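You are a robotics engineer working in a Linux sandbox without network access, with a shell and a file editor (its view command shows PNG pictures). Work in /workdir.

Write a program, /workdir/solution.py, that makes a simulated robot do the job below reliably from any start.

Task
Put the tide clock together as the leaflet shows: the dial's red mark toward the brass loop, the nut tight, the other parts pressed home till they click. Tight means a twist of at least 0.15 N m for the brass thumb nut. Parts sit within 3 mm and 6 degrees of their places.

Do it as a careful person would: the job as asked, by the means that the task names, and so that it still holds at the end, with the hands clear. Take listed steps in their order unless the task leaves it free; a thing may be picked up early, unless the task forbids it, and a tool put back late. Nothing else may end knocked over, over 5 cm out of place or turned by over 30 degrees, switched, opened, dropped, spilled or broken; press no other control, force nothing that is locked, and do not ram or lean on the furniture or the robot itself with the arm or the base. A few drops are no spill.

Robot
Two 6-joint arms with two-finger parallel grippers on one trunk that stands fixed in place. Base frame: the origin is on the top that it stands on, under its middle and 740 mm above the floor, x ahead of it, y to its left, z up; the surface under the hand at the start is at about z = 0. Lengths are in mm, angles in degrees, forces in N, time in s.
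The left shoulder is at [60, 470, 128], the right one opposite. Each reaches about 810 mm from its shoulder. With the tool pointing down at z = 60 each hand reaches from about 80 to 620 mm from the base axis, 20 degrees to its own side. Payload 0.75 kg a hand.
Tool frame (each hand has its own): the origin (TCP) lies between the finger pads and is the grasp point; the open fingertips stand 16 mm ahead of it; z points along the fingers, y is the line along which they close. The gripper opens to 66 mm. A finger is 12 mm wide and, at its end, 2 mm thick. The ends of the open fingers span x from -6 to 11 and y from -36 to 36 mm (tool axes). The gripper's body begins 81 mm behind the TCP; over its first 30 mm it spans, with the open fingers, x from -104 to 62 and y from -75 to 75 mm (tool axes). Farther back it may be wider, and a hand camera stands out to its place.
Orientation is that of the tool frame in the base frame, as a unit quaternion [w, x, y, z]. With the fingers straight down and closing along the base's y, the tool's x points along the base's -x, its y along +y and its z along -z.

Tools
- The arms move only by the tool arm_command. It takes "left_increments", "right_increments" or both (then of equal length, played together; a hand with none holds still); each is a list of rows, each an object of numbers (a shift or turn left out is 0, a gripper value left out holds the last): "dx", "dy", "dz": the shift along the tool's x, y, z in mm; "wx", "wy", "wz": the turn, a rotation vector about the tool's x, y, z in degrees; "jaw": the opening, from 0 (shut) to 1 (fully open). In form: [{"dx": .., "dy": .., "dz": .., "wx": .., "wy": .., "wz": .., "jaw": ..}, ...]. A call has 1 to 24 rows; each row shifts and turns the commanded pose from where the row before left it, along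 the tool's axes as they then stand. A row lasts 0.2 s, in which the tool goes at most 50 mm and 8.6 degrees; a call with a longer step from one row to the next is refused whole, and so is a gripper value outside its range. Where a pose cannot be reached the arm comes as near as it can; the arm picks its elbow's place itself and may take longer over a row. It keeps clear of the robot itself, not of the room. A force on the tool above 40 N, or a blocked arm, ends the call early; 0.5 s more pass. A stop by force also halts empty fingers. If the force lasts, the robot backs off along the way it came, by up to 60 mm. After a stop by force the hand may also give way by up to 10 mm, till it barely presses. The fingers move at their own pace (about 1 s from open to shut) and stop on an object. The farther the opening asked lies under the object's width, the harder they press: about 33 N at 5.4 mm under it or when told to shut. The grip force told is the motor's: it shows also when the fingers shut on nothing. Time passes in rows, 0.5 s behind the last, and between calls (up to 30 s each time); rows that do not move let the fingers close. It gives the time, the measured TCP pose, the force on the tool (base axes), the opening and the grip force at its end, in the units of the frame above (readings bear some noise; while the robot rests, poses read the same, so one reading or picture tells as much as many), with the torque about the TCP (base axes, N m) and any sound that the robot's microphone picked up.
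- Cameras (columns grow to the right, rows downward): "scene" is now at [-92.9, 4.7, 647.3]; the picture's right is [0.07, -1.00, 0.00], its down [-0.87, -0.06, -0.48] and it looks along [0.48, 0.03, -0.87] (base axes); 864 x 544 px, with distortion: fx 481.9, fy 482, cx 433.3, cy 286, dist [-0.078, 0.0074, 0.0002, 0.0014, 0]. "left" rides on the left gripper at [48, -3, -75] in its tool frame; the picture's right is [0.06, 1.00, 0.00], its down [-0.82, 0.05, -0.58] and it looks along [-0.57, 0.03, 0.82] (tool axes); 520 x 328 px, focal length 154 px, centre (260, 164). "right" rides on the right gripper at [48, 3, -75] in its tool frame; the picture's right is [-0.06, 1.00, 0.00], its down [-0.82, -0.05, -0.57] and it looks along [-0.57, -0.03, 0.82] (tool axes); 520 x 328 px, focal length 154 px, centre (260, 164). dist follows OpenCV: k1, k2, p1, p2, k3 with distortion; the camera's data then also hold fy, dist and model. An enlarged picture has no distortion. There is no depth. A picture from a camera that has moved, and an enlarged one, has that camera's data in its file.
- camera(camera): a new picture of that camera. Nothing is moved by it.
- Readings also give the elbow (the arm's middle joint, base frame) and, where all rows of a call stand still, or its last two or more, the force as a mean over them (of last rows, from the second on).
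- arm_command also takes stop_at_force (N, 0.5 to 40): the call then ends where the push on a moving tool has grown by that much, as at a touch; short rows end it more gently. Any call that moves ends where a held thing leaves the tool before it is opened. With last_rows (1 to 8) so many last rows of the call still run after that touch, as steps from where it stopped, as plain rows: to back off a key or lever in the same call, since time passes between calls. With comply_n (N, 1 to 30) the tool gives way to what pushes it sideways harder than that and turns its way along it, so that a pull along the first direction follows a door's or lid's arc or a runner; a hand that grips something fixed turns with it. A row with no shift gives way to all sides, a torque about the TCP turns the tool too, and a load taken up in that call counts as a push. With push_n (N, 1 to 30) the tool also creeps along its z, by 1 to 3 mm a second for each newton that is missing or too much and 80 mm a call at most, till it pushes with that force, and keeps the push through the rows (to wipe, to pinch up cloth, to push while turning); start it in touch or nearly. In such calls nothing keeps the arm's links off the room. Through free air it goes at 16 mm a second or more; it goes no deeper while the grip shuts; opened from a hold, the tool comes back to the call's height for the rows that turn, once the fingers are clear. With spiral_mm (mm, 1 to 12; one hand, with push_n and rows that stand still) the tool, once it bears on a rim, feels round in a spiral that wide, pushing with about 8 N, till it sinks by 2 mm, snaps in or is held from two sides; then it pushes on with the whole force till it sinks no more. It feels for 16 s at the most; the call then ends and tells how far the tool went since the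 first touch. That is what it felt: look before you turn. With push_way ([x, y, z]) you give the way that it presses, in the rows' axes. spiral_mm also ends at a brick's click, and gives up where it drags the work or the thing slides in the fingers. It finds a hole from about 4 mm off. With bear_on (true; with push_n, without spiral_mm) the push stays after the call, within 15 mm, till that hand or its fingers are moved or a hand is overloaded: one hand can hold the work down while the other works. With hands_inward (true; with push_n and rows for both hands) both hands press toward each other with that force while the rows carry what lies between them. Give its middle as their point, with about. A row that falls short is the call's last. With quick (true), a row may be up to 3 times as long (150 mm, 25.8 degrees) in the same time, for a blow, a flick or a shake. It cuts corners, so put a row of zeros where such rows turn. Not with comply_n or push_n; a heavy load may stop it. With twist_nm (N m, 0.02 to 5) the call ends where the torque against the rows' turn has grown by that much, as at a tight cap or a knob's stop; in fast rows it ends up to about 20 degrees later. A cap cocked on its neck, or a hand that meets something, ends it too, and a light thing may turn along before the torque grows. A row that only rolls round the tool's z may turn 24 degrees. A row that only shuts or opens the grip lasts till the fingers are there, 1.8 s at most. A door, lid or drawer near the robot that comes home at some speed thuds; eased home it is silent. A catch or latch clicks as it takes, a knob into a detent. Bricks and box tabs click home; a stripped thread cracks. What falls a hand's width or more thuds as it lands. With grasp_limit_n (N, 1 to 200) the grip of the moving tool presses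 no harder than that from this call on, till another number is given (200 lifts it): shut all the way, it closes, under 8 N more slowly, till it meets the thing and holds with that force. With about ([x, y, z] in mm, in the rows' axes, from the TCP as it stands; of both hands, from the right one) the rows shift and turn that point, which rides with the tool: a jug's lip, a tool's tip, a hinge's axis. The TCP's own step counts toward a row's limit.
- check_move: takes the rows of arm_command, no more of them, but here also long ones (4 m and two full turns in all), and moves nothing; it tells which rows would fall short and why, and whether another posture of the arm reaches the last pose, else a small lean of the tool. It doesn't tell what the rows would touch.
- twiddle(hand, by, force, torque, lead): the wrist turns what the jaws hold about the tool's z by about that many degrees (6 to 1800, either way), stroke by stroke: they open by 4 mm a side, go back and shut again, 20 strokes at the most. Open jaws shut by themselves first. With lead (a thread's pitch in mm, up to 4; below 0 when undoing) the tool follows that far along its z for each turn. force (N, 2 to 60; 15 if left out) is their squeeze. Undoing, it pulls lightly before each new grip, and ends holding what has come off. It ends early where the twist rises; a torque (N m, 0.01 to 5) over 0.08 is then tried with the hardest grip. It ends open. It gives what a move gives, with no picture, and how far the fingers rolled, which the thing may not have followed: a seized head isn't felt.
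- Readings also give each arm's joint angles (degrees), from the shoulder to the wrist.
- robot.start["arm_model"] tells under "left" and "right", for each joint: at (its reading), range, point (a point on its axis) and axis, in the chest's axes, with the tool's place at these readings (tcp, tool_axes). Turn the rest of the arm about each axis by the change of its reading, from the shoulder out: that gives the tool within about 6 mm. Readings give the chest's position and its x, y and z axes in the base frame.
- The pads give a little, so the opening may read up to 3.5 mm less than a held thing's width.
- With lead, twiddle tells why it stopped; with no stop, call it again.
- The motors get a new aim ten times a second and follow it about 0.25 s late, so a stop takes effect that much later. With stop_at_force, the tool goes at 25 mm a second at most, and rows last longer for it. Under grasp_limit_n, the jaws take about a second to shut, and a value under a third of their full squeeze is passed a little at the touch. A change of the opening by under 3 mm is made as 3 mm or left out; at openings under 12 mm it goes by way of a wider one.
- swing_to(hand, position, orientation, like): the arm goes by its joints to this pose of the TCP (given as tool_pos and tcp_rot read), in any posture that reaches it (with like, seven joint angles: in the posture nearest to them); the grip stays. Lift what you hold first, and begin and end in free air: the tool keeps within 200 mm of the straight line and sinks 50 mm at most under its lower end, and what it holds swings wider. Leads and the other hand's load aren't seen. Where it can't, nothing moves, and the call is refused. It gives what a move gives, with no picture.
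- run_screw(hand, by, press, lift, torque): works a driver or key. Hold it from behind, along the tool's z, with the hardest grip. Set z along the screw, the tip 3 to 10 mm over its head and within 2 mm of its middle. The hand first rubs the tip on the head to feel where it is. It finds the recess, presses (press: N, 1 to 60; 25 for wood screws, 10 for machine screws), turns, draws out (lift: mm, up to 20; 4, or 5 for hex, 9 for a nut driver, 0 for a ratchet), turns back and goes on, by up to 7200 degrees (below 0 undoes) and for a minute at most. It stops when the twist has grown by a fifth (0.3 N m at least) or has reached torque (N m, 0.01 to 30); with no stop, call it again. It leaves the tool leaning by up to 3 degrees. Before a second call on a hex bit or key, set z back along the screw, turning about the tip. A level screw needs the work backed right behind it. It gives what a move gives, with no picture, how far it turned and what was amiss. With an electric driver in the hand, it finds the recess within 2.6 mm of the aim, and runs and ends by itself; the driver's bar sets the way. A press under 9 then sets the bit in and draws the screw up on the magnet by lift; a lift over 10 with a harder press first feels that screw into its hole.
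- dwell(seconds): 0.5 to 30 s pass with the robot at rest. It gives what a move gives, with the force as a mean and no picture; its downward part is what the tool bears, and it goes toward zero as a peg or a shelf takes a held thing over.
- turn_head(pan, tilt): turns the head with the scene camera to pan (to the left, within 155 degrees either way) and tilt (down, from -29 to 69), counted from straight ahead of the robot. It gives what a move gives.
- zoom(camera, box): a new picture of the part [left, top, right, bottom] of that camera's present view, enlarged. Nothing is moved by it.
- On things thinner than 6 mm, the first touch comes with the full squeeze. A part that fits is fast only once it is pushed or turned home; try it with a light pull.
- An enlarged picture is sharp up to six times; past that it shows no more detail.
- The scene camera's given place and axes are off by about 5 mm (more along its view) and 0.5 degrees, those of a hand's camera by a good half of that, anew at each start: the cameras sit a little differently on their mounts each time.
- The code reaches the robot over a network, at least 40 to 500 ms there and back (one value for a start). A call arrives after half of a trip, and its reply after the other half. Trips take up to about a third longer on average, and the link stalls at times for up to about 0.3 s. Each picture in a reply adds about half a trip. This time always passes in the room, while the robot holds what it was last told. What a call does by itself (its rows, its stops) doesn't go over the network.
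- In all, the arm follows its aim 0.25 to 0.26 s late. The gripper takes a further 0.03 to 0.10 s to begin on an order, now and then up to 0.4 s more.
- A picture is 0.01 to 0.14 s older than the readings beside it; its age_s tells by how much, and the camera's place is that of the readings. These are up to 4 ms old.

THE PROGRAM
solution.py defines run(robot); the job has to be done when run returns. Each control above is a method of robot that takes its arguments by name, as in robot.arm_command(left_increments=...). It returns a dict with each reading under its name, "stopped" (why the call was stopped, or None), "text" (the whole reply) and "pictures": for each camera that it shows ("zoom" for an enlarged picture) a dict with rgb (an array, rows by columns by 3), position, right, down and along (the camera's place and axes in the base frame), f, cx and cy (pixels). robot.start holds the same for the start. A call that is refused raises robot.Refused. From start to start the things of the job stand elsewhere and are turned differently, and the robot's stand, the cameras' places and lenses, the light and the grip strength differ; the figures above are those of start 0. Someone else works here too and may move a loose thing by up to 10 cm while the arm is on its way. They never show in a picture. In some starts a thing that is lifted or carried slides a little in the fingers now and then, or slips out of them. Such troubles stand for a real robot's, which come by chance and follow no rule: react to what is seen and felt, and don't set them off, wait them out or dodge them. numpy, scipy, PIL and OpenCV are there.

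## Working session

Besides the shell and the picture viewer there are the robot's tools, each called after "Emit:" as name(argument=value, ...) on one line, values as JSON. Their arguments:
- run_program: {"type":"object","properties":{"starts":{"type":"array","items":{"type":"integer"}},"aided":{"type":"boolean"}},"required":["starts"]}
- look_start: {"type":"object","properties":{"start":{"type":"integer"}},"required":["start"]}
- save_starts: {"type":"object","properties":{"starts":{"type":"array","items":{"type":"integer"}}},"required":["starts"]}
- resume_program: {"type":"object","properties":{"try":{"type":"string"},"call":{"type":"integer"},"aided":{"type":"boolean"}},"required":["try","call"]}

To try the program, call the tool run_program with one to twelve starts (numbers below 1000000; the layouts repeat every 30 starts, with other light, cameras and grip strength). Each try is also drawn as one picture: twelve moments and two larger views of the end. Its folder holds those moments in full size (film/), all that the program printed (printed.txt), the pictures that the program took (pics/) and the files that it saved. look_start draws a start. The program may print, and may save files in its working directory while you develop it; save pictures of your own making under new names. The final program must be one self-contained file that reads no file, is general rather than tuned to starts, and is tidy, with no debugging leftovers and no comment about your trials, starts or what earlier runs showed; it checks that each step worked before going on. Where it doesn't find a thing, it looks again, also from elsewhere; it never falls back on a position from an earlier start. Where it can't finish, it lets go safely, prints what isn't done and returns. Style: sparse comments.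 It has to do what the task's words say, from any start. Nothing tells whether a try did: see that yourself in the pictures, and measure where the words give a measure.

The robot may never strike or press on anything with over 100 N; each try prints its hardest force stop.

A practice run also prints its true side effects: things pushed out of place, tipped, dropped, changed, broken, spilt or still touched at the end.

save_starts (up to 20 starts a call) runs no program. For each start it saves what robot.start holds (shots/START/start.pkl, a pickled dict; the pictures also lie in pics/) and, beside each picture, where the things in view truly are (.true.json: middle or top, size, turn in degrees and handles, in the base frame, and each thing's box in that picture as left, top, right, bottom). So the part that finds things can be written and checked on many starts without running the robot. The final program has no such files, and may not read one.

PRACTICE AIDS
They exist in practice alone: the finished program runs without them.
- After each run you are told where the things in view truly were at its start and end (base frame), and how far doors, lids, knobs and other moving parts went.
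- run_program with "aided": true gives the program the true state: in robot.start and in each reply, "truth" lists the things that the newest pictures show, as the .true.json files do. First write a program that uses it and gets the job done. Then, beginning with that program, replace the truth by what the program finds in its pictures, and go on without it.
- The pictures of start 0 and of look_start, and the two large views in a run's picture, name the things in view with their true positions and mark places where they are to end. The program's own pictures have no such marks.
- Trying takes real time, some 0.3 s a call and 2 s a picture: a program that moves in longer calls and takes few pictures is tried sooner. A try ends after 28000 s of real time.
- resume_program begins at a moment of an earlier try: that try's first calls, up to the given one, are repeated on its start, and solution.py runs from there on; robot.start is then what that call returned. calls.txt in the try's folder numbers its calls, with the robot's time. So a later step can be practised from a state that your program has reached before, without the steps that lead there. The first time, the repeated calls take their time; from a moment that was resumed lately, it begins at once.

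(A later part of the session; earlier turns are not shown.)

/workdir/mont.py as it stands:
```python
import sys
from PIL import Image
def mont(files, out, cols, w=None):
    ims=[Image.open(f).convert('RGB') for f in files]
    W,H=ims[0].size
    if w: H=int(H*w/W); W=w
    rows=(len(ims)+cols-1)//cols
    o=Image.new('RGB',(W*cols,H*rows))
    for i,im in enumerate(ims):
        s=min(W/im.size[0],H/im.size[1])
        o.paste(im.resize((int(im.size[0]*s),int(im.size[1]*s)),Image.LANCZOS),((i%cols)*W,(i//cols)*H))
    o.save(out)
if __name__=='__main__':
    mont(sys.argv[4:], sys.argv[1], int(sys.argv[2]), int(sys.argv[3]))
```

Emit:
run_program(starts=[186,189,190,191,193,196,197,198,199,211,215,219])

```text
start 186: the program ran to its end; ended at 647 s after 543 calls; force stops 0; side effects: none; picture: runs/047_start186/film.png
truly, at the start (base frame, mm): tide clock case middle [402.0, 28.0, 21.0], turned -91.0 degrees; tide dial middle [338.0, 226.0, 6.0], turned -95.0 degrees; clock cell middle [194.0, -143.0, 7.0], turned 37.0 degrees; clock movement middle [229.0, -8.0, 23.0], turned 111.0 degrees; brass thumb nut middle [134.0, 253.0, 4.0], turned 28.0 degrees; red clock hand middle [236.0, -240.0, 6.0], turned 150.0 degrees; blue clock rim middle [402.0, -194.0, 9.0], turned -95.0 degrees; cell cradle middle [255.0, -115.0, 7.0], turned -90.0 degrees; white sleeve middle [360.0, -390.0, 11.0], turned -90.0 degrees; green hopper middle [455.0, -375.0, 25.0], turned -90.0 degrees; grounds tray middle [260.0, -409.0, 19.0], turned -180.0 degrees; leaflet middle [639.0, 20.0, 133.0], turned -90.0 degrees; cone burr middle [370.0, -470.0, 13.0], turned -90.0 degrees; ring burr middle [460.0, -470.0, 10.0], turned -90.0 degrees
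truly, at the end (base frame, mm): tide clock case middle [399.0, 36.0, 21.0], turned -89.0 degrees; tide dial middle [385.0, 35.0, 35.0], turned -90.0 degrees; clock movement middle [384.0, 35.0, 35.0], turned 1.0 degrees; brass thumb nut middle [384.0, 35.0, 45.0], turned 126.0 degrees; red clock hand middle [403.0, 36.0, 57.0], turned -89.0 degrees; blue clock rim middle [384.0, 35.0, 45.0], turned -103.0 degrees; grounds tray middle [260.0, -409.0, 19.0], turned -180.0 degrees; white sleeve middle [360.0, -390.0, 11.0], turned -90.0 degrees; cell cradle middle [255.0, -115.0, 7.0], turned -90.0 degrees; cone burr middle [370.0, -470.0, 13.0], turned -90.0 degrees; green hopper middle [455.0, -375.0, 25.0], turned -90.0 degrees; ring burr middle [460.0, -470.0, 10.0], turned -90.0 degrees; table mill box middle [420.0, -590.0, 95.0], turned -90.0 degrees
undone []

start 189: the program ran to its end; ended at 774 s after 525 calls; force stops 0; side effects: none; picture: runs/047_start189/film.png
truly, at the start (base frame, mm): tide clock case middle [373.0, 153.0, 21.0], turned -16.0 degrees; tide dial middle [373.0, 387.0, 6.0], turned 61.0 degrees; clock cell middle [162.0, 47.0, 7.0], turned -109.0 degrees; clock movement middle [157.0, 256.0, 23.0], turned 138.0 degrees; brass thumb nut middle [228.0, 74.0, 4.0], turned -28.0 degrees; red clock hand middle [128.0, -46.0, 6.0], turned 53.0 degrees; blue clock rim middle [403.0, -111.0, 9.0], turned -172.0 degrees; cell cradle middle [255.0, -15.0, 7.0], turned -90.0 degrees; green hopper middle [455.0, -275.0, 25.0], turned -90.0 degrees; white sleeve middle [360.0, -290.0, 11.0], turned -90.0 degrees; leaflet middle [622.0, 112.0, 133.0], turned -90.0 degrees; grounds tray middle [260.0, -309.0, 19.0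], turned -180.0 degrees; cone burr middle [370.0, -370.0, 13.0], turned -90.0 degrees; ring burr middle [460.0, -370.0, 10.0], turned -90.0 degrees
truly, at the end (base frame, mm): tide clock case middle [371.0, 154.0, 21.0], turned -16.0 degrees; tide dial middle [367.0, 140.0, 35.0], turned -16.0 degrees; brass thumb nut middle [367.0, 140.0, 45.0], turned 84.0 degrees; red clock hand middle [372.0, 158.0, 57.0], turned -16.0 degrees; blue clock rim middle [367.0, 140.0, 45.0], turned -169.0 degrees; grounds tray middle [260.0, -309.0, 19.0], turned -180.0 degrees; white sleeve middle [360.0, -290.0, 11.0], turned -90.0 degrees; cone burr middle [370.0, -370.0, 13.0], turned -90.0 degrees; green hopper middle [455.0, -275.0, 25.0], turned -90.0 degrees; table mill box middle [420.0, -490.0, 95.0], turned -90.0 degrees; ring burr middle [460.0, -370.0, 10.0], turned -90.0 degrees; cell cradle middle [255.0, -15.0, 7.0], turned -90.0 degrees
undone []

start 190: the program ran to its end; ended at 681 s after 574 calls; force stops 0; side effects: none; picture: runs/047_start190/film.png
truly, at the start (base frame, mm): tide clock case middle [412.0, 14.0, 21.0], turned -95.0 degrees; tide dial middle [389.0, 299.0, 6.0], turned -155.0 degrees; clock cell middle [211.0, -35.0, 7.0], turned 105.0 degrees; clock movement middle [235.0, 68.0, 23.0], turned -44.0 degrees; brass thumb nut middle [229.0, 187.0, 4.0], turned -53.0 degrees; red clock hand middle [253.0, -208.0, 6.0], turned 96.0 degrees; blue clock rim middle [403.0, -197.0, 9.0], turned -87.0 degrees; cell cradle middle [255.0, -115.0, 7.0], turned -90.0 degrees; leaflet middle [639.0, 20.0, 133.0], turned -90.0 degrees; white sleeve middle [360.0, -390.0, 11.0], turned -90.0 degrees; green hopper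 middle [455.0, -375.0, 25.0], turned -90.0 degrees; grounds tray middle [260.0, -409.0, 19.0], turned -180.0 degrees; cone burr middle [370.0, -470.0, 13.0], turned -90.0 degrees; ring burr middle [460.0, -470.0, 10.0], turned -90.0 degrees
truly, at the end (base frame, mm): tide clock case middle [410.0, 13.0, 21.0], turned -94.0 degrees; tide dial middle [395.0, 15.0, 35.0], turned -95.0 degrees; clock movement middle [395.0, 14.0, 35.0], turned -95.0 degrees; brass thumb nut middle [395.0, 14.0, 45.0], turned 48.0 degrees; red clock hand middle [414.0, 13.0, 57.0], turned -94.0 degrees; blue clock rim middle [395.0, 14.0, 45.0], turned -81.0 degrees; grounds tray middle [260.0, -409.0, 19.0], turned -180.0 degrees; white sleeve middle [360.0, -390.0, 11.0], turned -90.0 degrees; cell cradle middle [255.0, -115.0, 7.0], turned -90.0 degrees; cone burr middle [370.0, -470.0, 13.0], turned -90.0 degrees; green hopper middle [455.0, -375.0, 25.0], turned -90.0 degrees; ring burr middle [460.0, -470.0, 10.0], turned -90.0 degrees; table mill box middle [420.0, -590.0, 95.0], turned -90.0 degrees
undone []

start 191: the program ran to its end; ended at 659 s after 552 calls; force stops 0; side effects: none; picture: runs/047_start191/film.png
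truly, at the start (base frame, mm): tide clock case middle [406.0, 24.0, 21.0], turned -87.0 degrees; tide dial middle [431.0, 212.0, 6.0], turned -95.0 degrees; clock cell middle [179.0, 33.0, 7.0], turned 171.0 degrees; clock movement middle [275.0, 302.0, 23.0], turned -132.0 degrees; brass thumb nut middle [165.0, 156.0, 4.0], turned 67.0 degrees; red clock hand middle [158.0, -192.0, 6.0], turned -58.0 degrees; blue clock rim middle [415.0, -202.0, 9.0], turned -83.0 degrees; cell cradle middle [255.0, -115.0, 7.0], turned -90.0 degrees; white sleeve middle [360.0, -390.0, 11.0], turned -90.0 degrees; green hopper middle [455.0, -375.0, 25.0], turned -90.0 degrees; leaflet middle [630.0, -13.0, 133.0], turned -91.0 degrees; grounds tray middle [260.0, -409.0, 19.0], turned -180.0 degrees; cone burr middle [370.0, -470.0, 13.0], turned -90.0 degrees; ring burr middle [460.0, -470.0, 10.0], turned -90.0 degrees
truly, at the end (base frame, mm): tide clock case middle [407.0, 27.0, 21.0], turned -89.0 degrees; tide dial middle [392.0, 26.0, 35.0], turned -89.0 degrees; clock movement middle [392.0, 26.0, 35.0], turned -178.0 degrees; brass thumb nut middle [392.0, 26.0, 45.0], turned 173.0 degrees; red clock hand middle [411.0, 27.0, 57.0], turned -89.0 degrees; blue clock rim middle [392.0, 26.0, 45.0], turned -91.0 degrees; grounds tray middle [260.0, -409.0, 19.0], turned -180.0 degrees; white sleeve middle [360.0, -390.0, 11.0], turned -90.0 degrees; cell cradle middle [255.0, -115.0, 7.0], turned -90.0 degrees; cone burr middle [370.0, -470.0, 13.0], turned -90.0 degrees; green hopper middle [455.0, -375.0, 25.0], turned -90.0 degrees; ring burr middle [460.0, -470.0, 10.0], turned -90.0 degrees; table mill box middle [420.0, -590.0, 95.0], turned -90.0 degrees
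undone []

start 193: the program ran to its end; ended at 685 s after 581 calls; force stops 0; side effects: none; picture: runs/047_start193/film.png
truly, at the start (base frame, mm): tide clock case middle [348.0, 100.0, 21.0], turned -93.0 degrees; tide dial middle [300.0, 341.0, 6.0], turned -114.0 degrees; clock cell middle [219.0, -199.0, 7.0], turned 80.0 degrees; clock movement middle [115.0, 320.0, 23.0], turned 103.0 degrees; brass thumb nut middle [155.0, 41.0, 4.0], turned 9.0 degrees; red clock hand middle [155.0, 195.0, 6.0], turned -59.0 degrees; blue clock rim middle [344.0, -154.0, 9.0], turned -90.0 degrees; cell cradle middle [205.0, -65.0, 7.0], turned -90.0 degrees; leaflet middle [566.0, 49.0, 133.0], turned -90.0 degrees; green hopper middle [405.0, -325.0, 25.0], turned -90.0 degrees; white sleeve middle [310.0, -340.0, 11.0], turned -90.0 degrees; grounds tray middle [210.0, -359.0, 19.0], turned -180.0 degrees; cone burr middle [320.0, -420.0, 13.0], turned -90.0 degrees; ring burr middle [410.0, -420.0, 10.0], turned -90.0 degrees; table mill box middle [370.0, -540.0, 95.0], turned -90.0 degrees
truly, at the end (base frame, mm): tide clock case middle [346.0, 104.0, 21.0], turned -92.0 degrees; tide dial middle [331.0, 105.0, 35.0], turned -93.0 degrees; brass thumb nut middle [331.0, 105.0, 45.0], turned 145.0 degrees; red clock hand middle [350.0, 104.0, 57.0], turned -93.0 degrees; blue clock rim middle [331.0, 105.0, 45.0], turned -107.0 degrees; grounds tray middle [210.0, -359.0, 19.0], turned -180.0 degrees; white sleeve middle [310.0, -340.0, 11.0], turned -90.0 degrees; cone burr middle [320.0, -420.0, 13.0], turned -90.0 degrees; green hopper middle [405.0, -325.0, 25.0], turned -90.0 degrees; ring burr middle [410.0, -420.0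, 10.0], turned -90.0 degrees; cell cradle middle [205.0, -65.0, 7.0], turned -90.0 degrees; table mill box middle [370.0, -540.0, 95.0], turned -90.0 degrees
undone []

start 196: the program ran to its end; ended at 659 s after 576 calls; force stops 0; side effects: none; picture: runs/047_start196/film.png
truly, at the start (base frame, mm): tide clock case middle [400.0, 37.0, 21.0], turned 179.0 degrees; tide dial middle [313.0, 339.0, 6.0], turned -117.0 degrees; clock cell middle [116.0, -181.0, 7.0], turned 130.0 degrees; clock movement middle [244.0, 119.0, 23.0], turned 21.0 degrees; brass thumb nut middle [173.0, 185.0, 4.0], turned 58.0 degrees; red clock hand middle [183.0, 7.0, 6.0], turned 121.0 degrees; blue clock rim middle [384.0, -188.0, 9.0], turned -91.0 degrees; cell cradle middle [255.0, -115.0, 7.0], turned -90.0 degrees; leaflet middle [618.0, -14.0, 133.0], turned -88.0 degrees; white sleeve middle [360.0, -390.0, 11.0], turned -90.0 degrees; green hopper middle [455.0, -375.0, 25.0], turned -90.0 degrees; grounds tray middle [260.0, -409.0, 19.0], turned -180.0 degrees; cone burr middle [370.0, -470.0, 13.0], turned -90.0 degrees; ring burr middle [460.0, -470.0, 10.0], turned -90.0 degrees
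truly, at the end (base frame, mm): tide clock case middle [397.0, 39.0, 21.0], turned 179.0 degrees; tide dial middle [397.0, 54.0, 35.0], turned 179.0 degrees; clock movement middle [397.0, 54.0, 35.0], turned -1.0 degrees; brass thumb nut middle [397.0, 54.0, 45.0], turned 165.0 degrees; red clock hand middle [397.0, 35.0, 57.0], turned 179.0 degrees; blue clock rim middle [397.0, 54.0, 45.0], turned -92.0 degrees; grounds tray middle [260.0, -409.0, 19.0], turned -180.0 degrees; white sleeve middle [360.0, -390.0, 11.0], turned -90.0 degrees; cell cradle middle [255.0, -115.0, 7.0], turned -90.0 degrees; cone burr middle [370.0, -470.0, 13.0], turned -90.0 degrees; green hopper middle [455.0, -375.0, 25.0], turned -90.0 degrees; ring burr middle [460.0, -470.0, 10.0], turned -90.0 degrees; table mill box middle [420.0, -590.0, 95.0], turned -90.0 degrees
undone []

start 197: the program ran to its end; ended at 780 s after 649 calls; force stops 0; side effects: none; picture: runs/047_start197/film.png
truly, at the start (base frame, mm): tide clock case middle [406.0, 38.0, 21.0], turned -94.0 degrees; tide dial middle [430.0, 244.0, 6.0], turned -92.0 degrees; clock cell middle [183.0, -93.0, 7.0], turned -50.0 degrees; clock movement middle [267.0, 246.0, 23.0], turned 129.0 degrees; brass thumb nut middle [257.0, 95.0, 4.0], turned 66.0 degrees; red clock hand middle [180.0, -190.0, 6.0], turned 176.0 degrees; blue clock rim middle [403.0, -176.0, 9.0], turned 171.0 degrees; cell cradle middle [255.0, -115.0, 7.0], turned -90.0 degrees; green hopper middle [455.0, -375.0, 25.0], turned -90.0 degrees; white sleeve middle [360.0, -390.0, 11.0], turned -90.0 degrees; leaflet middle [631.0, 10.0, 133.0], turned -88.0 degrees; grounds tray middle [260.0, -409.0, 19.0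], turned -180.0 degrees; cone burr middle [370.0, -470.0, 13.0], turned -90.0 degrees; ring burr middle [460.0, -470.0, 10.0], turned -90.0 degrees
truly, at the end (base frame, mm): tide clock case middle [403.0, 41.0, 21.0], turned -94.0 degrees; tide dial middle [388.0, 41.0, 35.0], turned -94.0 degrees; clock movement middle [388.0, 42.0, 35.0], turned 176.0 degrees; brass thumb nut middle [388.0, 42.0, 45.0], turned 178.0 degrees; red clock hand middle [407.0, 41.0, 57.0], turned -94.0 degrees; blue clock rim middle [388.0, 42.0, 45.0], turned 156.0 degrees; grounds tray middle [260.0, -409.0, 19.0], turned -180.0 degrees; white sleeve middle [360.0, -390.0, 11.0], turned -90.0 degrees; cell cradle middle [255.0, -115.0, 7.0], turned -90.0 degrees; cone burr middle [370.0, -470.0, 13.0], turned -90.0 degrees; green hopper middle [455.0, -375.0, 25.0], turned -90.0 degrees; ring burr middle [460.0, -470.0, 10.0], turned -90.0 degrees; table mill box middle [420.0, -590.0, 95.0], turned -90.0 degrees
undone []

start 198: the program ran to its end; ended at 827 s after 581 calls; force stops 0; side effects: none; picture: runs/047_start198/film.png
truly, at the start (base frame, mm): tide clock case middle [368.0, 81.0, 21.0], turned -94.0 degrees; tide dial middle [420.0, 270.0, 6.0], turned -90.0 degrees; clock cell middle [197.0, -95.0, 7.0], turned 174.0 degrees; clock movement middle [192.0, 171.0, 23.0], turned -82.0 degrees; brass thumb nut middle [444.0, 386.0, 4.0], turned -18.0 degrees; red clock hand middle [137.0, 38.0, 6.0], turned 141.0 degrees; blue clock rim middle [394.0, -115.0, 9.0], turned -89.0 degrees; cell cradle middle [255.0, -65.0, 7.0], turned -90.0 degrees; leaflet middle [622.0, 92.0, 133.0], turned -93.0 degrees; white sleeve middle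 [360.0, -340.0, 11.0], turned -90.0 degrees; grounds tray middle [260.0, -359.0, 19.0], turned -180.0 degrees; green hopper middle [455.0, -325.0, 25.0], turned -90.0 degrees; cone burr middle [370.0, -420.0, 13.0], turned -90.0 degrees
truly, at the end (base frame, mm): tide clock case middle [368.0, 81.0, 21.0], turned -94.0 degrees; tide dial middle [354.0, 82.0, 35.0], turned -94.0 degrees; brass thumb nut middle [353.0, 82.0, 45.0], turned 54.0 degrees; red clock hand middle [372.0, 80.0, 57.0], turned -94.0 degrees; blue clock rim middle [353.0, 82.0, 45.0], turned -110.0 degrees; grounds tray middle [260.0, -359.0, 19.0], turned -180.0 degrees; white sleeve middle [360.0, -340.0, 11.0], turned -90.0 degrees; cone burr middle [370.0, -420.0, 13.0], turned -90.0 degrees; green hopper middle [455.0, -325.0, 25.0], turned -90.0 degrees; cell cradle middle [255.0, -65.0, 7.0], turned -90.0 degrees; ring burr middle [460.0, -420.0, 10.0], turned -90.0 degrees; table mill box middle [420.0, -540.0, 95.0], turned -90.0 degrees
undone []

start 199: the program ran to its end; ended at 669 s after 586 calls; force stops 0; side effects: none; picture: runs/047_start199/film.png
truly, at the start (base frame, mm): tide clock case middle [413.0, 11.0, 21.0], turned -90.0 degrees; tide dial middle [334.0, 196.0, 6.0], turned -172.0 degrees; clock cell middle [220.0, -47.0, 7.0], turned -58.0 degrees; clock movement middle [252.0, 31.0, 23.0], turned 15.0 degrees; brass thumb nut middle [316.0, 345.0, 4.0], turned -49.0 degrees; red clock hand middle [106.0, -34.0, 6.0], turned 60.0 degrees; blue clock rim middle [416.0, -189.0, 9.0], turned -89.0 degrees; cell cradle middle [255.0, -115.0, 7.0], turned -90.0 degrees; leaflet middle [639.0, 20.0, 133.0], turned -90.0 degrees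; green hopper middle [455.0, -375.0, 25.0], turned -90.0 degrees; white sleeve middle [360.0, -390.0, 11.0], turned -90.0 degrees; grounds tray middle [260.0, -409.0, 19.0], turned -180.0 degrees; cone burr middle [370.0, -470.0, 13.0], turned -90.0 degrees; ring burr middle [460.0, -470.0, 10.0], turned -90.0 degrees
truly, at the end (base frame, mm): tide clock case middle [411.0, 14.0, 21.0], turned -92.0 degrees; tide dial middle [396.0, 15.0, 35.0], turned -92.0 degrees; clock movement middle [396.0, 15.0, 35.0], turned -92.0 degrees; brass thumb nut middle [396.0, 15.0, 45.0], turned -3.0 degrees; red clock hand middle [415.0, 14.0, 57.0], turned -92.0 degrees; blue clock rim middle [396.0, 15.0, 45.0], turned -102.0 degrees; grounds tray middle [260.0, -409.0, 19.0], turned -180.0 degrees; white sleeve middle [360.0, -390.0, 11.0], turned -90.0 degrees; cell cradle middle [255.0, -115.0, 7.0], turned -90.0 degrees; cone burr middle [370.0, -470.0, 13.0], turned -90.0 degrees; green hopper middle [455.0, -375.0, 25.0], turned -90.0 degrees; ring burr middle [460.0, -470.0, 10.0], turned -90.0 degrees; table mill box middle [420.0, -590.0, 95.0], turned -90.0 degrees
undone []

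start 211: the program ran to its end; ended at 696 s after 568 calls; force stops 0; side effects: none; picture: runs/047_start211/film.png
truly, at the start (base frame, mm): tide clock case middle [397.0, 29.0, 21.0], turned -84.0 degrees; tide dial middle [421.0, 236.0, 6.0], turned -87.0 degrees; clock cell middle [212.0, 41.0, 7.0], turned -95.0 degrees; clock movement middle [204.0, 126.0, 23.0], turned -161.0 degrees; brass thumb nut middle [82.0, 247.0, 4.0], turned 74.0 degrees; red clock hand middle [161.0, -167.0, 6.0], turned -77.0 degrees; blue clock rim middle [397.0, -216.0, 9.0], turned -86.0 degrees; cell cradle middle [255.0, -115.0, 7.0], turned -90.0 degrees; leaflet middle [626.0, 49.0, 133.0], turned -88.0 degrees; green hopper middle [455.0, -375.0, 25.0], turned -90.0 degrees; white sleeve middle [360.0, -390.0, 11.0], turned -90.0 degrees; grounds tray middle [260.0, -409.0, 19.0], turned -180.0 degrees; cone burr middle [370.0, -470.0, 13.0], turned -90.0 degrees; ring burr middle [460.0, -470.0, 10.0], turned -90.0 degrees
truly, at the end (base frame, mm): tide clock case middle [392.0, 34.0, 21.0], turned -83.0 degrees; tide dial middle [378.0, 32.0, 35.0], turned -83.0 degrees; brass thumb nut middle [377.0, 32.0, 45.0], turned -158.0 degrees; red clock hand middle [396.0, 35.0, 57.0], turned -83.0 degrees; blue clock rim middle [377.0, 32.0, 45.0], turned -90.0 degrees; grounds tray middle [260.0, -409.0, 19.0], turned -180.0 degrees; white sleeve middle [360.0, -390.0, 11.0], turned -90.0 degrees; cell cradle middle [255.0, -115.0, 7.0], turned -90.0 degrees; cone burr middle [370.0, -470.0, 13.0], turned -90.0 degrees; green hopper middle [455.0, -375.0, 25.0], turned -90.0 degrees; ring burr middle [460.0, -470.0, 10.0], turned -90.0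 degrees; table mill box middle [420.0, -590.0, 95.0], turned -90.0 degrees
undone []

start 215: the program ran to its end; ended at 835 s after 529 calls; force stops 0; side effects: none; picture: runs/047_start215/film.png
truly, at the start (base frame, mm): tide clock case middle [334.0, 38.0, 21.0], turned -80.0 degrees; tide dial middle [267.0, 319.0, 6.0], turned 2.0 degrees; clock cell middle [197.0, -196.0, 7.0], turned 18.0 degrees; clock movement middle [146.0, 48.0, 23.0], turned -110.0 degrees; brass thumb nut middle [46.0, 143.0, 4.0], turned 74.0 degrees; red clock hand middle [121.0, -143.0, 6.0], turned -37.0 degrees; blue clock rim middle [353.0, -208.0, 9.0], turned -88.0 degrees; green hopper middle [405.0, -375.0, 25.0], turned -90.0 degrees; white sleeve middle [310.0, -390.0, 11.0], turned -90.0 degrees; leaflet middle [575.0, 104.0, 133.0], turned -86.0 degrees; cell cradle middle [205.0, -115.0, 7.0], turned -90.0 degrees; grounds tray middle [210.0, -409.0, 19.0], turned -180.0 degrees; cone burr middle [320.0, -470.0, 13.0], turned -90.0 degrees; ring burr middle [410.0, -470.0, 10.0], turned -90.0 degrees; table mill box middle [370.0, -590.0, 95.0], turned -90.0 degrees
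truly, at the end (base frame, mm): tide clock case middle [332.0, 45.0, 21.0], turned -79.0 degrees; tide dial middle [318.0, 42.0, 35.0], turned -79.0 degrees; brass thumb nut middle [317.0, 43.0, 45.0], turned -141.0 degrees; red clock hand middle [336.0, 46.0, 57.0], turned -79.0 degrees; blue clock rim middle [317.0, 43.0, 45.0], turned -87.0 degrees; grounds tray middle [210.0, -409.0, 19.0], turned -180.0 degrees; white sleeve middle [310.0, -390.0, 11.0], turned -90.0 degrees; cell cradle middle [205.0, -115.0, 7.0], turned -90.0 degrees; green hopper middle [405.0, -375.0, 25.0], turned -90.0 degrees; cone burr middle [320.0, -470.0, 13.0], turned -90.0 degrees; ring burr middle [410.0, -470.0, 10.0], turned -90.0 degrees; table mill box middle [370.0, -590.0, 95.0], turned -90.0 degrees
undone []

start 219: the program ran to its end; ended at 604 s after 511 calls; force stops 0; side effects: none; picture: runs/047_start219/film.png
truly, at the start (base frame, mm): tide clock case middle [373.0, 153.0, 21.0], turned -16.0 degrees; tide dial middle [373.0, 387.0, 6.0], turned 62.0 degrees; clock cell middle [162.0, 47.0, 7.0], turned -109.0 degrees; clock movement middle [157.0, 256.0, 23.0], turned 138.0 degrees; brass thumb nut middle [228.0, 74.0, 4.0], turned -28.0 degrees; red clock hand middle [128.0, -46.0, 6.0], turned 53.0 degrees; blue clock rim middle [403.0, -111.0, 9.0], turned -172.0 degrees; cell cradle middle [255.0, -15.0, 7.0], turned -90.0 degrees; white sleeve middle [360.0, -290.0, 11.0], turned -90.0 degrees; green hopper middle [455.0, -275.0, 25.0], turned -90.0 degrees; grounds tray middle [260.0, -309.0, 19.0], turned -180.0 degrees; leaflet middle [622.0, 112.0, 133.0], turned -90.0 degrees; cone burr middle [370.0, -370.0, 13.0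], turned -90.0 degrees; ring burr middle [460.0, -370.0, 10.0], turned -90.0 degrees; table mill box middle [420.0, -490.0, 95.0], turned -90.0 degrees
truly, at the end (base frame, mm): tide clock case middle [369.0, 156.0, 21.0], turned -17.0 degrees; tide dial middle [366.0, 142.0, 35.0], turned -17.0 degrees; brass thumb nut middle [365.0, 142.0, 45.0], turned 84.0 degrees; red clock hand middle [370.0, 160.0, 57.0], turned -17.0 degrees; blue clock rim middle [365.0, 142.0, 45.0], turned -170.0 degrees; grounds tray middle [260.0, -309.0, 19.0], turned -180.0 degrees; white sleeve middle [360.0, -290.0, 11.0], turned -90.0 degrees; cone burr middle [370.0, -370.0, 13.0], turned -90.0 degrees; green hopper middle [455.0, -275.0, 25.0], turned -90.0 degrees; table mill box middle [420.0, -490.0, 95.0], turned -90.0 degrees; ring burr middle [460.0, -370.0, 10.0], turned -90.0 degrees; cell cradle middle [255.0, -15.0, 7.0], turned -90.0 degrees
undone []
```

```bash
cd /workdir; for d in runs/047_start*; do echo "$d snaps $(grep -c 'heard.*snap' $d/log.txt) thud $(grep -c 'heard.*thud' $d/log.txt) tq $(grep ' roll ' $d/log.txt | tail -3 | awk '{printf "%s ", $7}')"; grep -E "^(cell|movement|dial|nut|hand|rim):" $d/log.txt | cut -c1-150; grep "heard" $d/log.txt | grep -v snap | cut -c1-200; done
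```

```text
runs/047_start186 snaps 4 thud 0 tq 0.220 0.272 0.371 
cell: the cell isn't where it was
runs/047_start189 snaps 4 thud 0 tq 0.201 0.261 0.301 
runs/047_start190 snaps 4 thud 0 tq 0.148 0.221 0.290 
runs/047_start191 snaps 4 thud 0 tq 0.043 0.270 0.322 
runs/047_start193 snaps 4 thud 0 tq 0.231 0.260 0.299 
rim: stopped in row 6 (right hand): the held thing left the tool; the commanded pose is now the measured one
runs/047_start196 snaps 4 thud 0 tq 0.112 0.241 0.309 
cell: the cell isn't where it was
dial: stopped in row 4 (left hand): the held thing left the tool; the commanded pose is now the measured one
runs/047_start197 snaps 4 thud 0 tq 0.180 0.260 0.300 
movement: the case or the movement can't be made out
movement: the case or the movement can't be made out
movement: stopped in row 1 (left hand): the held thing left the tool; the commanded pose is now the measured one
movement: the case or the movement can't be made out
runs/047_start198 snaps 4 thud 0 tq 0.151 0.170 0.312 
dial: stopped in row 6 (left hand): the held thing left the tool; the commanded pose is now the measured one
rim: stopped in row 3 (right hand): the held thing left the tool; the commanded pose is now the measured one
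runs/047_start199 snaps 4 thud 0 tq 0.073 0.011 0.381 
runs/047_start211 snaps 4 thud 0 tq 0.188 0.260 0.342 
runs/047_start215 snaps 4 thud 0 tq 0.174 0.235 0.340 
runs/047_start219 snaps 4 thud 0 tq 0.151 0.243 0.282 
movement: the movement isn't where it was
```

```bash
cd /workdir && awk '/===== movement 1/,/===== dial 1/' runs/047_start197/log.txt | grep -v "probe BAD\|check_move\|  plan \|  step " | cut -c1-175 | head -130
```

```text
===== movement 1
CHECKPOINT movement1 call 86
  ## locate case call 87 t 92
    look 34 scene case sup 0.93 mark 0.94 n 374 chi 0 [-0.0 0.0 -0.0 | -0.0 0.0 0.0] at [388.9  37.    0. ] -93.9 tilt 0  
  ## locate movement call 88 t 92
    look 35 scene movement sup 0.90 mark 0.71 n 106 chi 2 [-0.2 -0.1 -0.1 | -0.0 -0.0 0.0] at [266.7 245.2  -0.1] 39.0 tilt 0  
  ## bring movement call 89 t 92
  ## pick left movement  call 89 t 92
    look 36 left movement sup 0.86 mark 0.78 n 105 chi 0 [-0.1 -0.0 0.4 | -0.0 0.1 -0.0] at [266.7 245.2   0.3] 39.0 tilt 0  
    look 37 left movement sup 0.86 mark 0.71 n 106 chi 1 [-0.3 0.2 -0.2 | -0.0 -0.0 -0.0] at [266.5 245.5  -0.2] 39.0 tilt 0  
    grasp movement 52.8 [0.6 0.2 0.4 | 0.5 -0.1 0.2]
    look 38 left movement sup 0.79 mark 0.75 n 91 chi 0 [-0.0 -0.1 0.0 | -0.1 0.3 0.1] at [267.  244.6  26. ] 39.3 tilt 1  
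    held True [-0.1 -0.1 -0.0 | 0.3 0.1 -0.1] w 52.8
  ## insert left movement call 101 t 106
  ## approach left movement call 101 t 106
    look 39 left case sup 0.93 mark 0.97 n 196 chi 0 [0.2 0.0 -0.1 | 0.0 -0.1 -0.0] at [389.1  37.   -0.1] -94.0 tilt 0  
    look 40 left movement sup 0.68 mark 0.50 n 94 chi 2 [-0.1 0.1 -5.0 | 0.0 0.1 -0.1] at [388.8  39.1  66.3] 86.4 tilt 1 slip1 
    held True [0.1 -0.0 5.0 | -0.0 0.1 0.1] w 52.8
    look 41 left case sup 0.92 mark 0.97 n 155 chi 1 [0.1 -0.2 0.2 | 0.0 0.0 -0.0] at [389.   36.8   0.2] -94.0 tilt 0  
    look 42 left movement sup 0.54 mark 0.41 n 93 chi 2 [0.4 0.5 -1.5 | 1.3 -0.8 -0.1] at [389.1  37.1  22.7] 85.8 tilt 1 slip6 BAD
    held False [0.0 0.0 0.0 | 0.0 0.0 0.0] w 52.8
movement: the case or the movement can't be made out
===== movement 2
CHECKPOINT movement2 call 109
  ## set_down left movement  call 110 t 119
    look 43 left movement sup 0.86 mark 0.71 n 94 chi 1 [0.2 -0.1 -0.5 | 0.6 -0.4 0.1] at [183.5 119.   77.1] 25.8 tilt 1 slip1 
    held True [-0.1 0.1 0.5 | -0.6 0.3 -0.1] w 52.8
  ## locate case call 127 t 143
    look 44 scene case sup 0.93 mark 1.00 n 374 chi 0 [-0.1 0.1 0.0 | -0.0 0.0 0.0] at [388.9  37.    0. ] -93.9 tilt 0  
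  ## locate movement call 128 t 143
    look 45 scene movement sup 0.92 mark 0.75 n 106 chi 4 [0.0 -0.3 0.1 | -0.0 0.0 -0.1] at [183.2 118.    0.1] 26.0 tilt 0  
  ## bring movement call 129 t 143
  ## pick left movement  call 129 t 143
    look 46 left movement sup 0.85 mark 0.71 n 106 chi 1 [-0.1 0.1 0.1 | -0.0 -0.0 0.0] at [183.  118.3   0.2] 26.1 tilt 0  
    look 47 left movement sup 0.91 mark 1.00 n 106 chi 1 [0.2 -0.2 0.1 | -0.0 -0.0 -0.0] at [183.4 118.    0.1] 26.0 tilt 0  
    grasp movement 52.8 [0.2 -0.1 0.3 | 1.0 0.1 0.2]
    look 48 left movement sup 0.90 mark 1.00 n 90 chi 0 [0.1 -0.1 0.2 | 0.1 -0.5 0.1] at [183.5 117.2  26.7] 26.1 tilt 1  
    held True [0.0 0.2 -0.2 | -0.1 0.5 -0.1] w 52.8
  ## insert left movement call 147 t 166
  ## approach left movement call 147 t 166
    look 49 left case sup 0.93 mark 0.97 n 203 chi 0 [0.1 0.1 -0.0 | 0.0 -0.0 -0.1] at [389.1  37.2  -0. ] -94.0 tilt 0  
    look 50 left movement sup 0.62 mark 0.50 n 95 chi 10 [-0.3 -0.3 -9.7 | -1.0 0.3 -0.0] at [385.5  34.7  63.9] 175.6 tilt 2 slip1 
    held True [0.1 -0.1 9.7 | 1.0 0.2 0.0] w 52.8
    look 51 left case sup 0.91 mark 0.97 n 157 chi 3 [-0.3 -0.2 0.5 | -0.0 -0.0 -0.0] at [388.7  37.    0.5] -94.0 tilt 0  
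    look 52 left movement sup 0.57 mark 0.46 n 96 chi 1 [3.2 -0.3 0.4 | -0.7 -4.2 -1.2] at [393.2  37.   24.4] 175.0 tilt 5 slip6 BAD
    held False [0.0 0.0 0.0 | 0.0 0.0 0.0] w 52.8
movement: the case or the movement can't be made out
===== movement 3
CHECKPOINT movement3 call 155
  ## set_down left movement  call 156 t 180
    look 53 left movement sup 0.49 mark 0.37 n 105 chi 41 [3.6 -3.3 -18.2 | -7.1 -9.1 -1.0] at [191.7 131.4  56.7] 114.8 tilt 12 slip6 BAD
    held False [0.0 0.0 0.0 | 0.0 0.0 0.0] w 52.5
    >> 160 arm_command stopped in row 1 (left hand): the held thing left the tool; the commanded pose is now the measured one
movement: stopped in row 1 (left hand): the held thing left the tool; the commanded pose is now the measured one
===== movement 4
CHECKPOINT movement4 call 160
  ## locate movement call 164 t 192
  ## survey scene  movement call 165 t 192
    look 54 scene movement sup 0.75 mark 0.64 n 106 chi 1 [0.1 -0.6 -1.1 | -0.8 -1.6 -1.8] at [185.9 132.2  -1.1] 37.6 tilt 2 probe 
    look 57 scene movement sup 0.71 mark -1.00 n 72 chi 11 [1.9 1.9 -0.9 | -11.4 4.2 -9.1] at [171.8 123.9  30.2] 114.7 tilt 122 probe 
    look 58 scene movement sup 0.61 mark -1.00 n 72 chi 7 [-1.1 -0.3 -1.9 | 0.2 -13.2 -4.6] at [171.9 124.6  29.1] 110.6 tilt 122 probe 
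    look 59 scene movement sup 0.74 mark 0.64 n 106 chi 1 [0.4 -0.4 -1.1 | -0.9 -1.4 -1.8] at [185.9 132.3  -1.1] 37.6 tilt 2 probe 
    look 62 scene movement sup 0.72 mark -1.00 n 72 chi 11 [2.4 1.1 -0.9 | -11.3 4.1 -9.1] at [171.8 124.   30.2] 114.7 tilt 122 probe 
    look 63 scene movement sup 0.62 mark -1.00 n 72 chi 7 [-1.0 -0.1 -1.6 | 0.0 -13.4 -4.7] at [171.7 124.7  29.5] 110.0 tilt 122 probe 
    look 89 scene movement sup 0.77 mark 0.64 n 106 chi 0 [0.3 0.2 -0.6 | -0.0 0.0 0.0] at [186.2 132.3  -1.6] 37.7 tilt 2  
  ## locate case call 173 t 192
    look 90 scene case sup 0.93 mark 0.97 n 374 chi 0 [0.1 0.1 0.0 | -0.0 0.0 0.1] at [388.9  37.1   0. ] -94.0 tilt 0  
  ## bring movement call 174 t 192
  ## pick left movement  call 174 t 192
    look 91 left movement sup 0.86 mark 0.75 n 106 chi 11 [-1.3 0.1 1.5 | -0.3 0.8 0.3] at [184.9 132.5  -0.2] 38.0 tilt 1  
    look 92 left movement sup 0.76 mark 0.75 n 106 chi 1 [0.0 0.0 0.0 | 0.1 0.1 -0.0] at [185.4 132.1  -0.1] 37.8 tilt 1  
    grasp movement 52.8 [1.2 -0.9 0.3 | -0.2 -0.5 -0.1]
    look 93 left movement sup 0.92 mark 0.85 n 90 chi 2 [0.3 -0.1 0.4 | 1.2 0.7 0.7] at [185.2 134.8  12.4] 38.6 tilt 0  
    held True [-0.3 0.2 -0.3 | -0.2 1.4 -0.7] w 52.8
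  ## insert left movement call 194 t 238
  ## approach left movement call 194 t 238
    look 94 left case sup 0.92 mark 0.94 n 191 chi 0 [0.2 -0.1 -0.1 | -0.0 -0.0 -0.1] at [389.   37.   -0.1] -94.0 tilt 0  
    look 95 left movement sup 0.75 mark 0.54 n 91 chi 2 [0.1 -0.2 -0.2 | -0.3 -0.1 -0.4] at [387.2  34.9  71.6] 85.4 tilt 1 slip1 
    held True [-0.1 -0.1 0.2 | 0.3 -0.2 0.3] w 52.8
    look 96 left case sup 0.90 mark 0.96 n 140 chi 1 [-0.2 0.2 0.2 | 0.0 -0.0 -0.0] at [388.7  37.3   0.2] -94.1 tilt 0  
    look 97 left movement sup 0.66 mark 0.43 n 91 chi 5 [4.0 -0.0 -1.2 | 0.1 -0.7 -0.3] at [393.   35.2  21.6] 85.9 tilt 1 slip6 BAD
    held False [0.0 0.0 0.0 | 0.0 0.0 0.0] w 52.8
movement: the case or the movement can't be made out
===== movement 5
CHECKPOINT movement5 call 202
  ## set_down left movement  call 203 t 250
    look 98 left movement sup 0.80 mark 0.46 n 89 chi 0 [-0.1 -0.0 0.0 | -0.1 0.0 -0.1] at [183.9 120.2  75.6] 25.7 tilt 1  
    held True [0.0 -0.1 -0.0 | 0.0 -0.1 0.1] w 52.8
  ## locate case call 218 t 271
    look 99 scene case sup 0.92 mark 0.94 n 374 chi 0 [0.1 -0.0 0.0 | 0.0 0.0 0.1] at [388.9  37.2   0. ] -94.0 tilt 0  
  ## locate movement call 219 t 271
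    look 100 scene movement sup 0.92 mark 0.68 n 106 chi 3 [-0.2 0.2 0.0 | -0.0 0.0 -0.0] at [182.4 119.1   0. ] 25.7 tilt 0  
  ## bring movement call 220 t 271
  ## pick left movement  call 220 t 271
    look 101 left movement sup 0.84 mark 0.68 n 106 chi 0 [-0.0 -0.1 0.1 | -0.0 0.0 0.0] at [182.5 118.9   0.1] 25.7 tilt 0  
    look 102 left movement sup 0.90 mark 0.79 n 106 chi 0 [0.1 0.0 -0.0 | -0.0 -0.0 0.0] at [182.7 119.   -0. ] 25.7 tilt 0  
    grasp movement 52.8 [-0.2 0.6 -0.1 | 0.4 -0.3 0.1]
    look 103 left movement sup 0.82 mark 0.68 n 91 chi 1 [-0.1 -0.1 0.4 | -0.7 0.1 0.1] at [182.3 120.4  26. ] 25.7 tilt 1  
    held True [-0.0 -0.1 -0.3 | 0.4 -0.6 -0.1] w 52.8
  ## insert left movement call 232 t 286
  ## approach left movement call 232 t 286
    look 104 left case sup 0.93 mark 0.97 n 227 chi 0 [-0.1 0.0 -0.1 | 0.0 0.0 0.0] at [388.8  37.2  -0.1] -94.0 tilt 0  
    look 105 left movement sup 0.83 mark 0.93 n 90 chi 2 [0.3 0.1 -0.2 | 1.0 -1.3 0.3] at [389.1  36.6  69.1] -3.6 tilt 2 slip3 
    held True [0.1 0.3 0.1 | -1.2 1.1 -0.3] w 52.8
    look 106 left case sup 0.92 mark 1.00 n 163 chi 0 [0.0 -0.2 0.0 | 0.0 -0.0 -0.0] at [389.   36.9  -0. ] -94.0 tilt 0  
    look 107 left movement sup 0.78 mark 0.93 n 91 chi 4 [-0.1 -0.1 -0.4 | 0.5 0.5 -0.0] at [386.9  34.2  25.4] -4.5 tilt 0  
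    held True [-0.1 -0.1 0.4 | 0.6 0.5 0.0] w 52.8
    >> 262 arm_command heard: snap
  ## release left movement call 262 t 322
  ## withdraw left movement call 264 t 324
    look 108 left case sup 0.93 mark 0.97 n 276 chi 0 [-0.1 -0.1 0.0 | -0.0 0.0 0.0] at [388.8  36.9  -0. ] -94.0 tilt 0  
    look 109 left movement sup 0.70 mark 0.81 n 97 chi 1 [0.0 0.8 0.0 | 0.0 -0.0 -0.0] at [388.9  37.8  11.4] -3.8 tilt 0  
===== movement 6
CHECKPOINT movement6 call 269
  ## locate case call 272 t 334
    look 110 scene case sup 0.91 mark 0.97 n 337 chi 0 [-0.0 0.3 0.0 | 0.0 0.0 -0.0] at [388.8  37.2   0. ] -94.0 tilt 0  
  DONE movement miss [0.84 0.02 0.02 0.19] call 273 t 334 real 390
===== dial 1
```

```bash
cd /workdir && d=runs/047_start197; python3 mont.py v/a.png 3 520 $d/L038.jpg $d/L040.jpg $d/L042.jpg $d/L048.jpg $d/L050.jpg $d/L052.jpg $d/L053.jpg $d/L095.jpg $d/L097.jpg $d/L105.jpg $d/L107.jpg $d/L109.jpg
```

```text
(no output)
```

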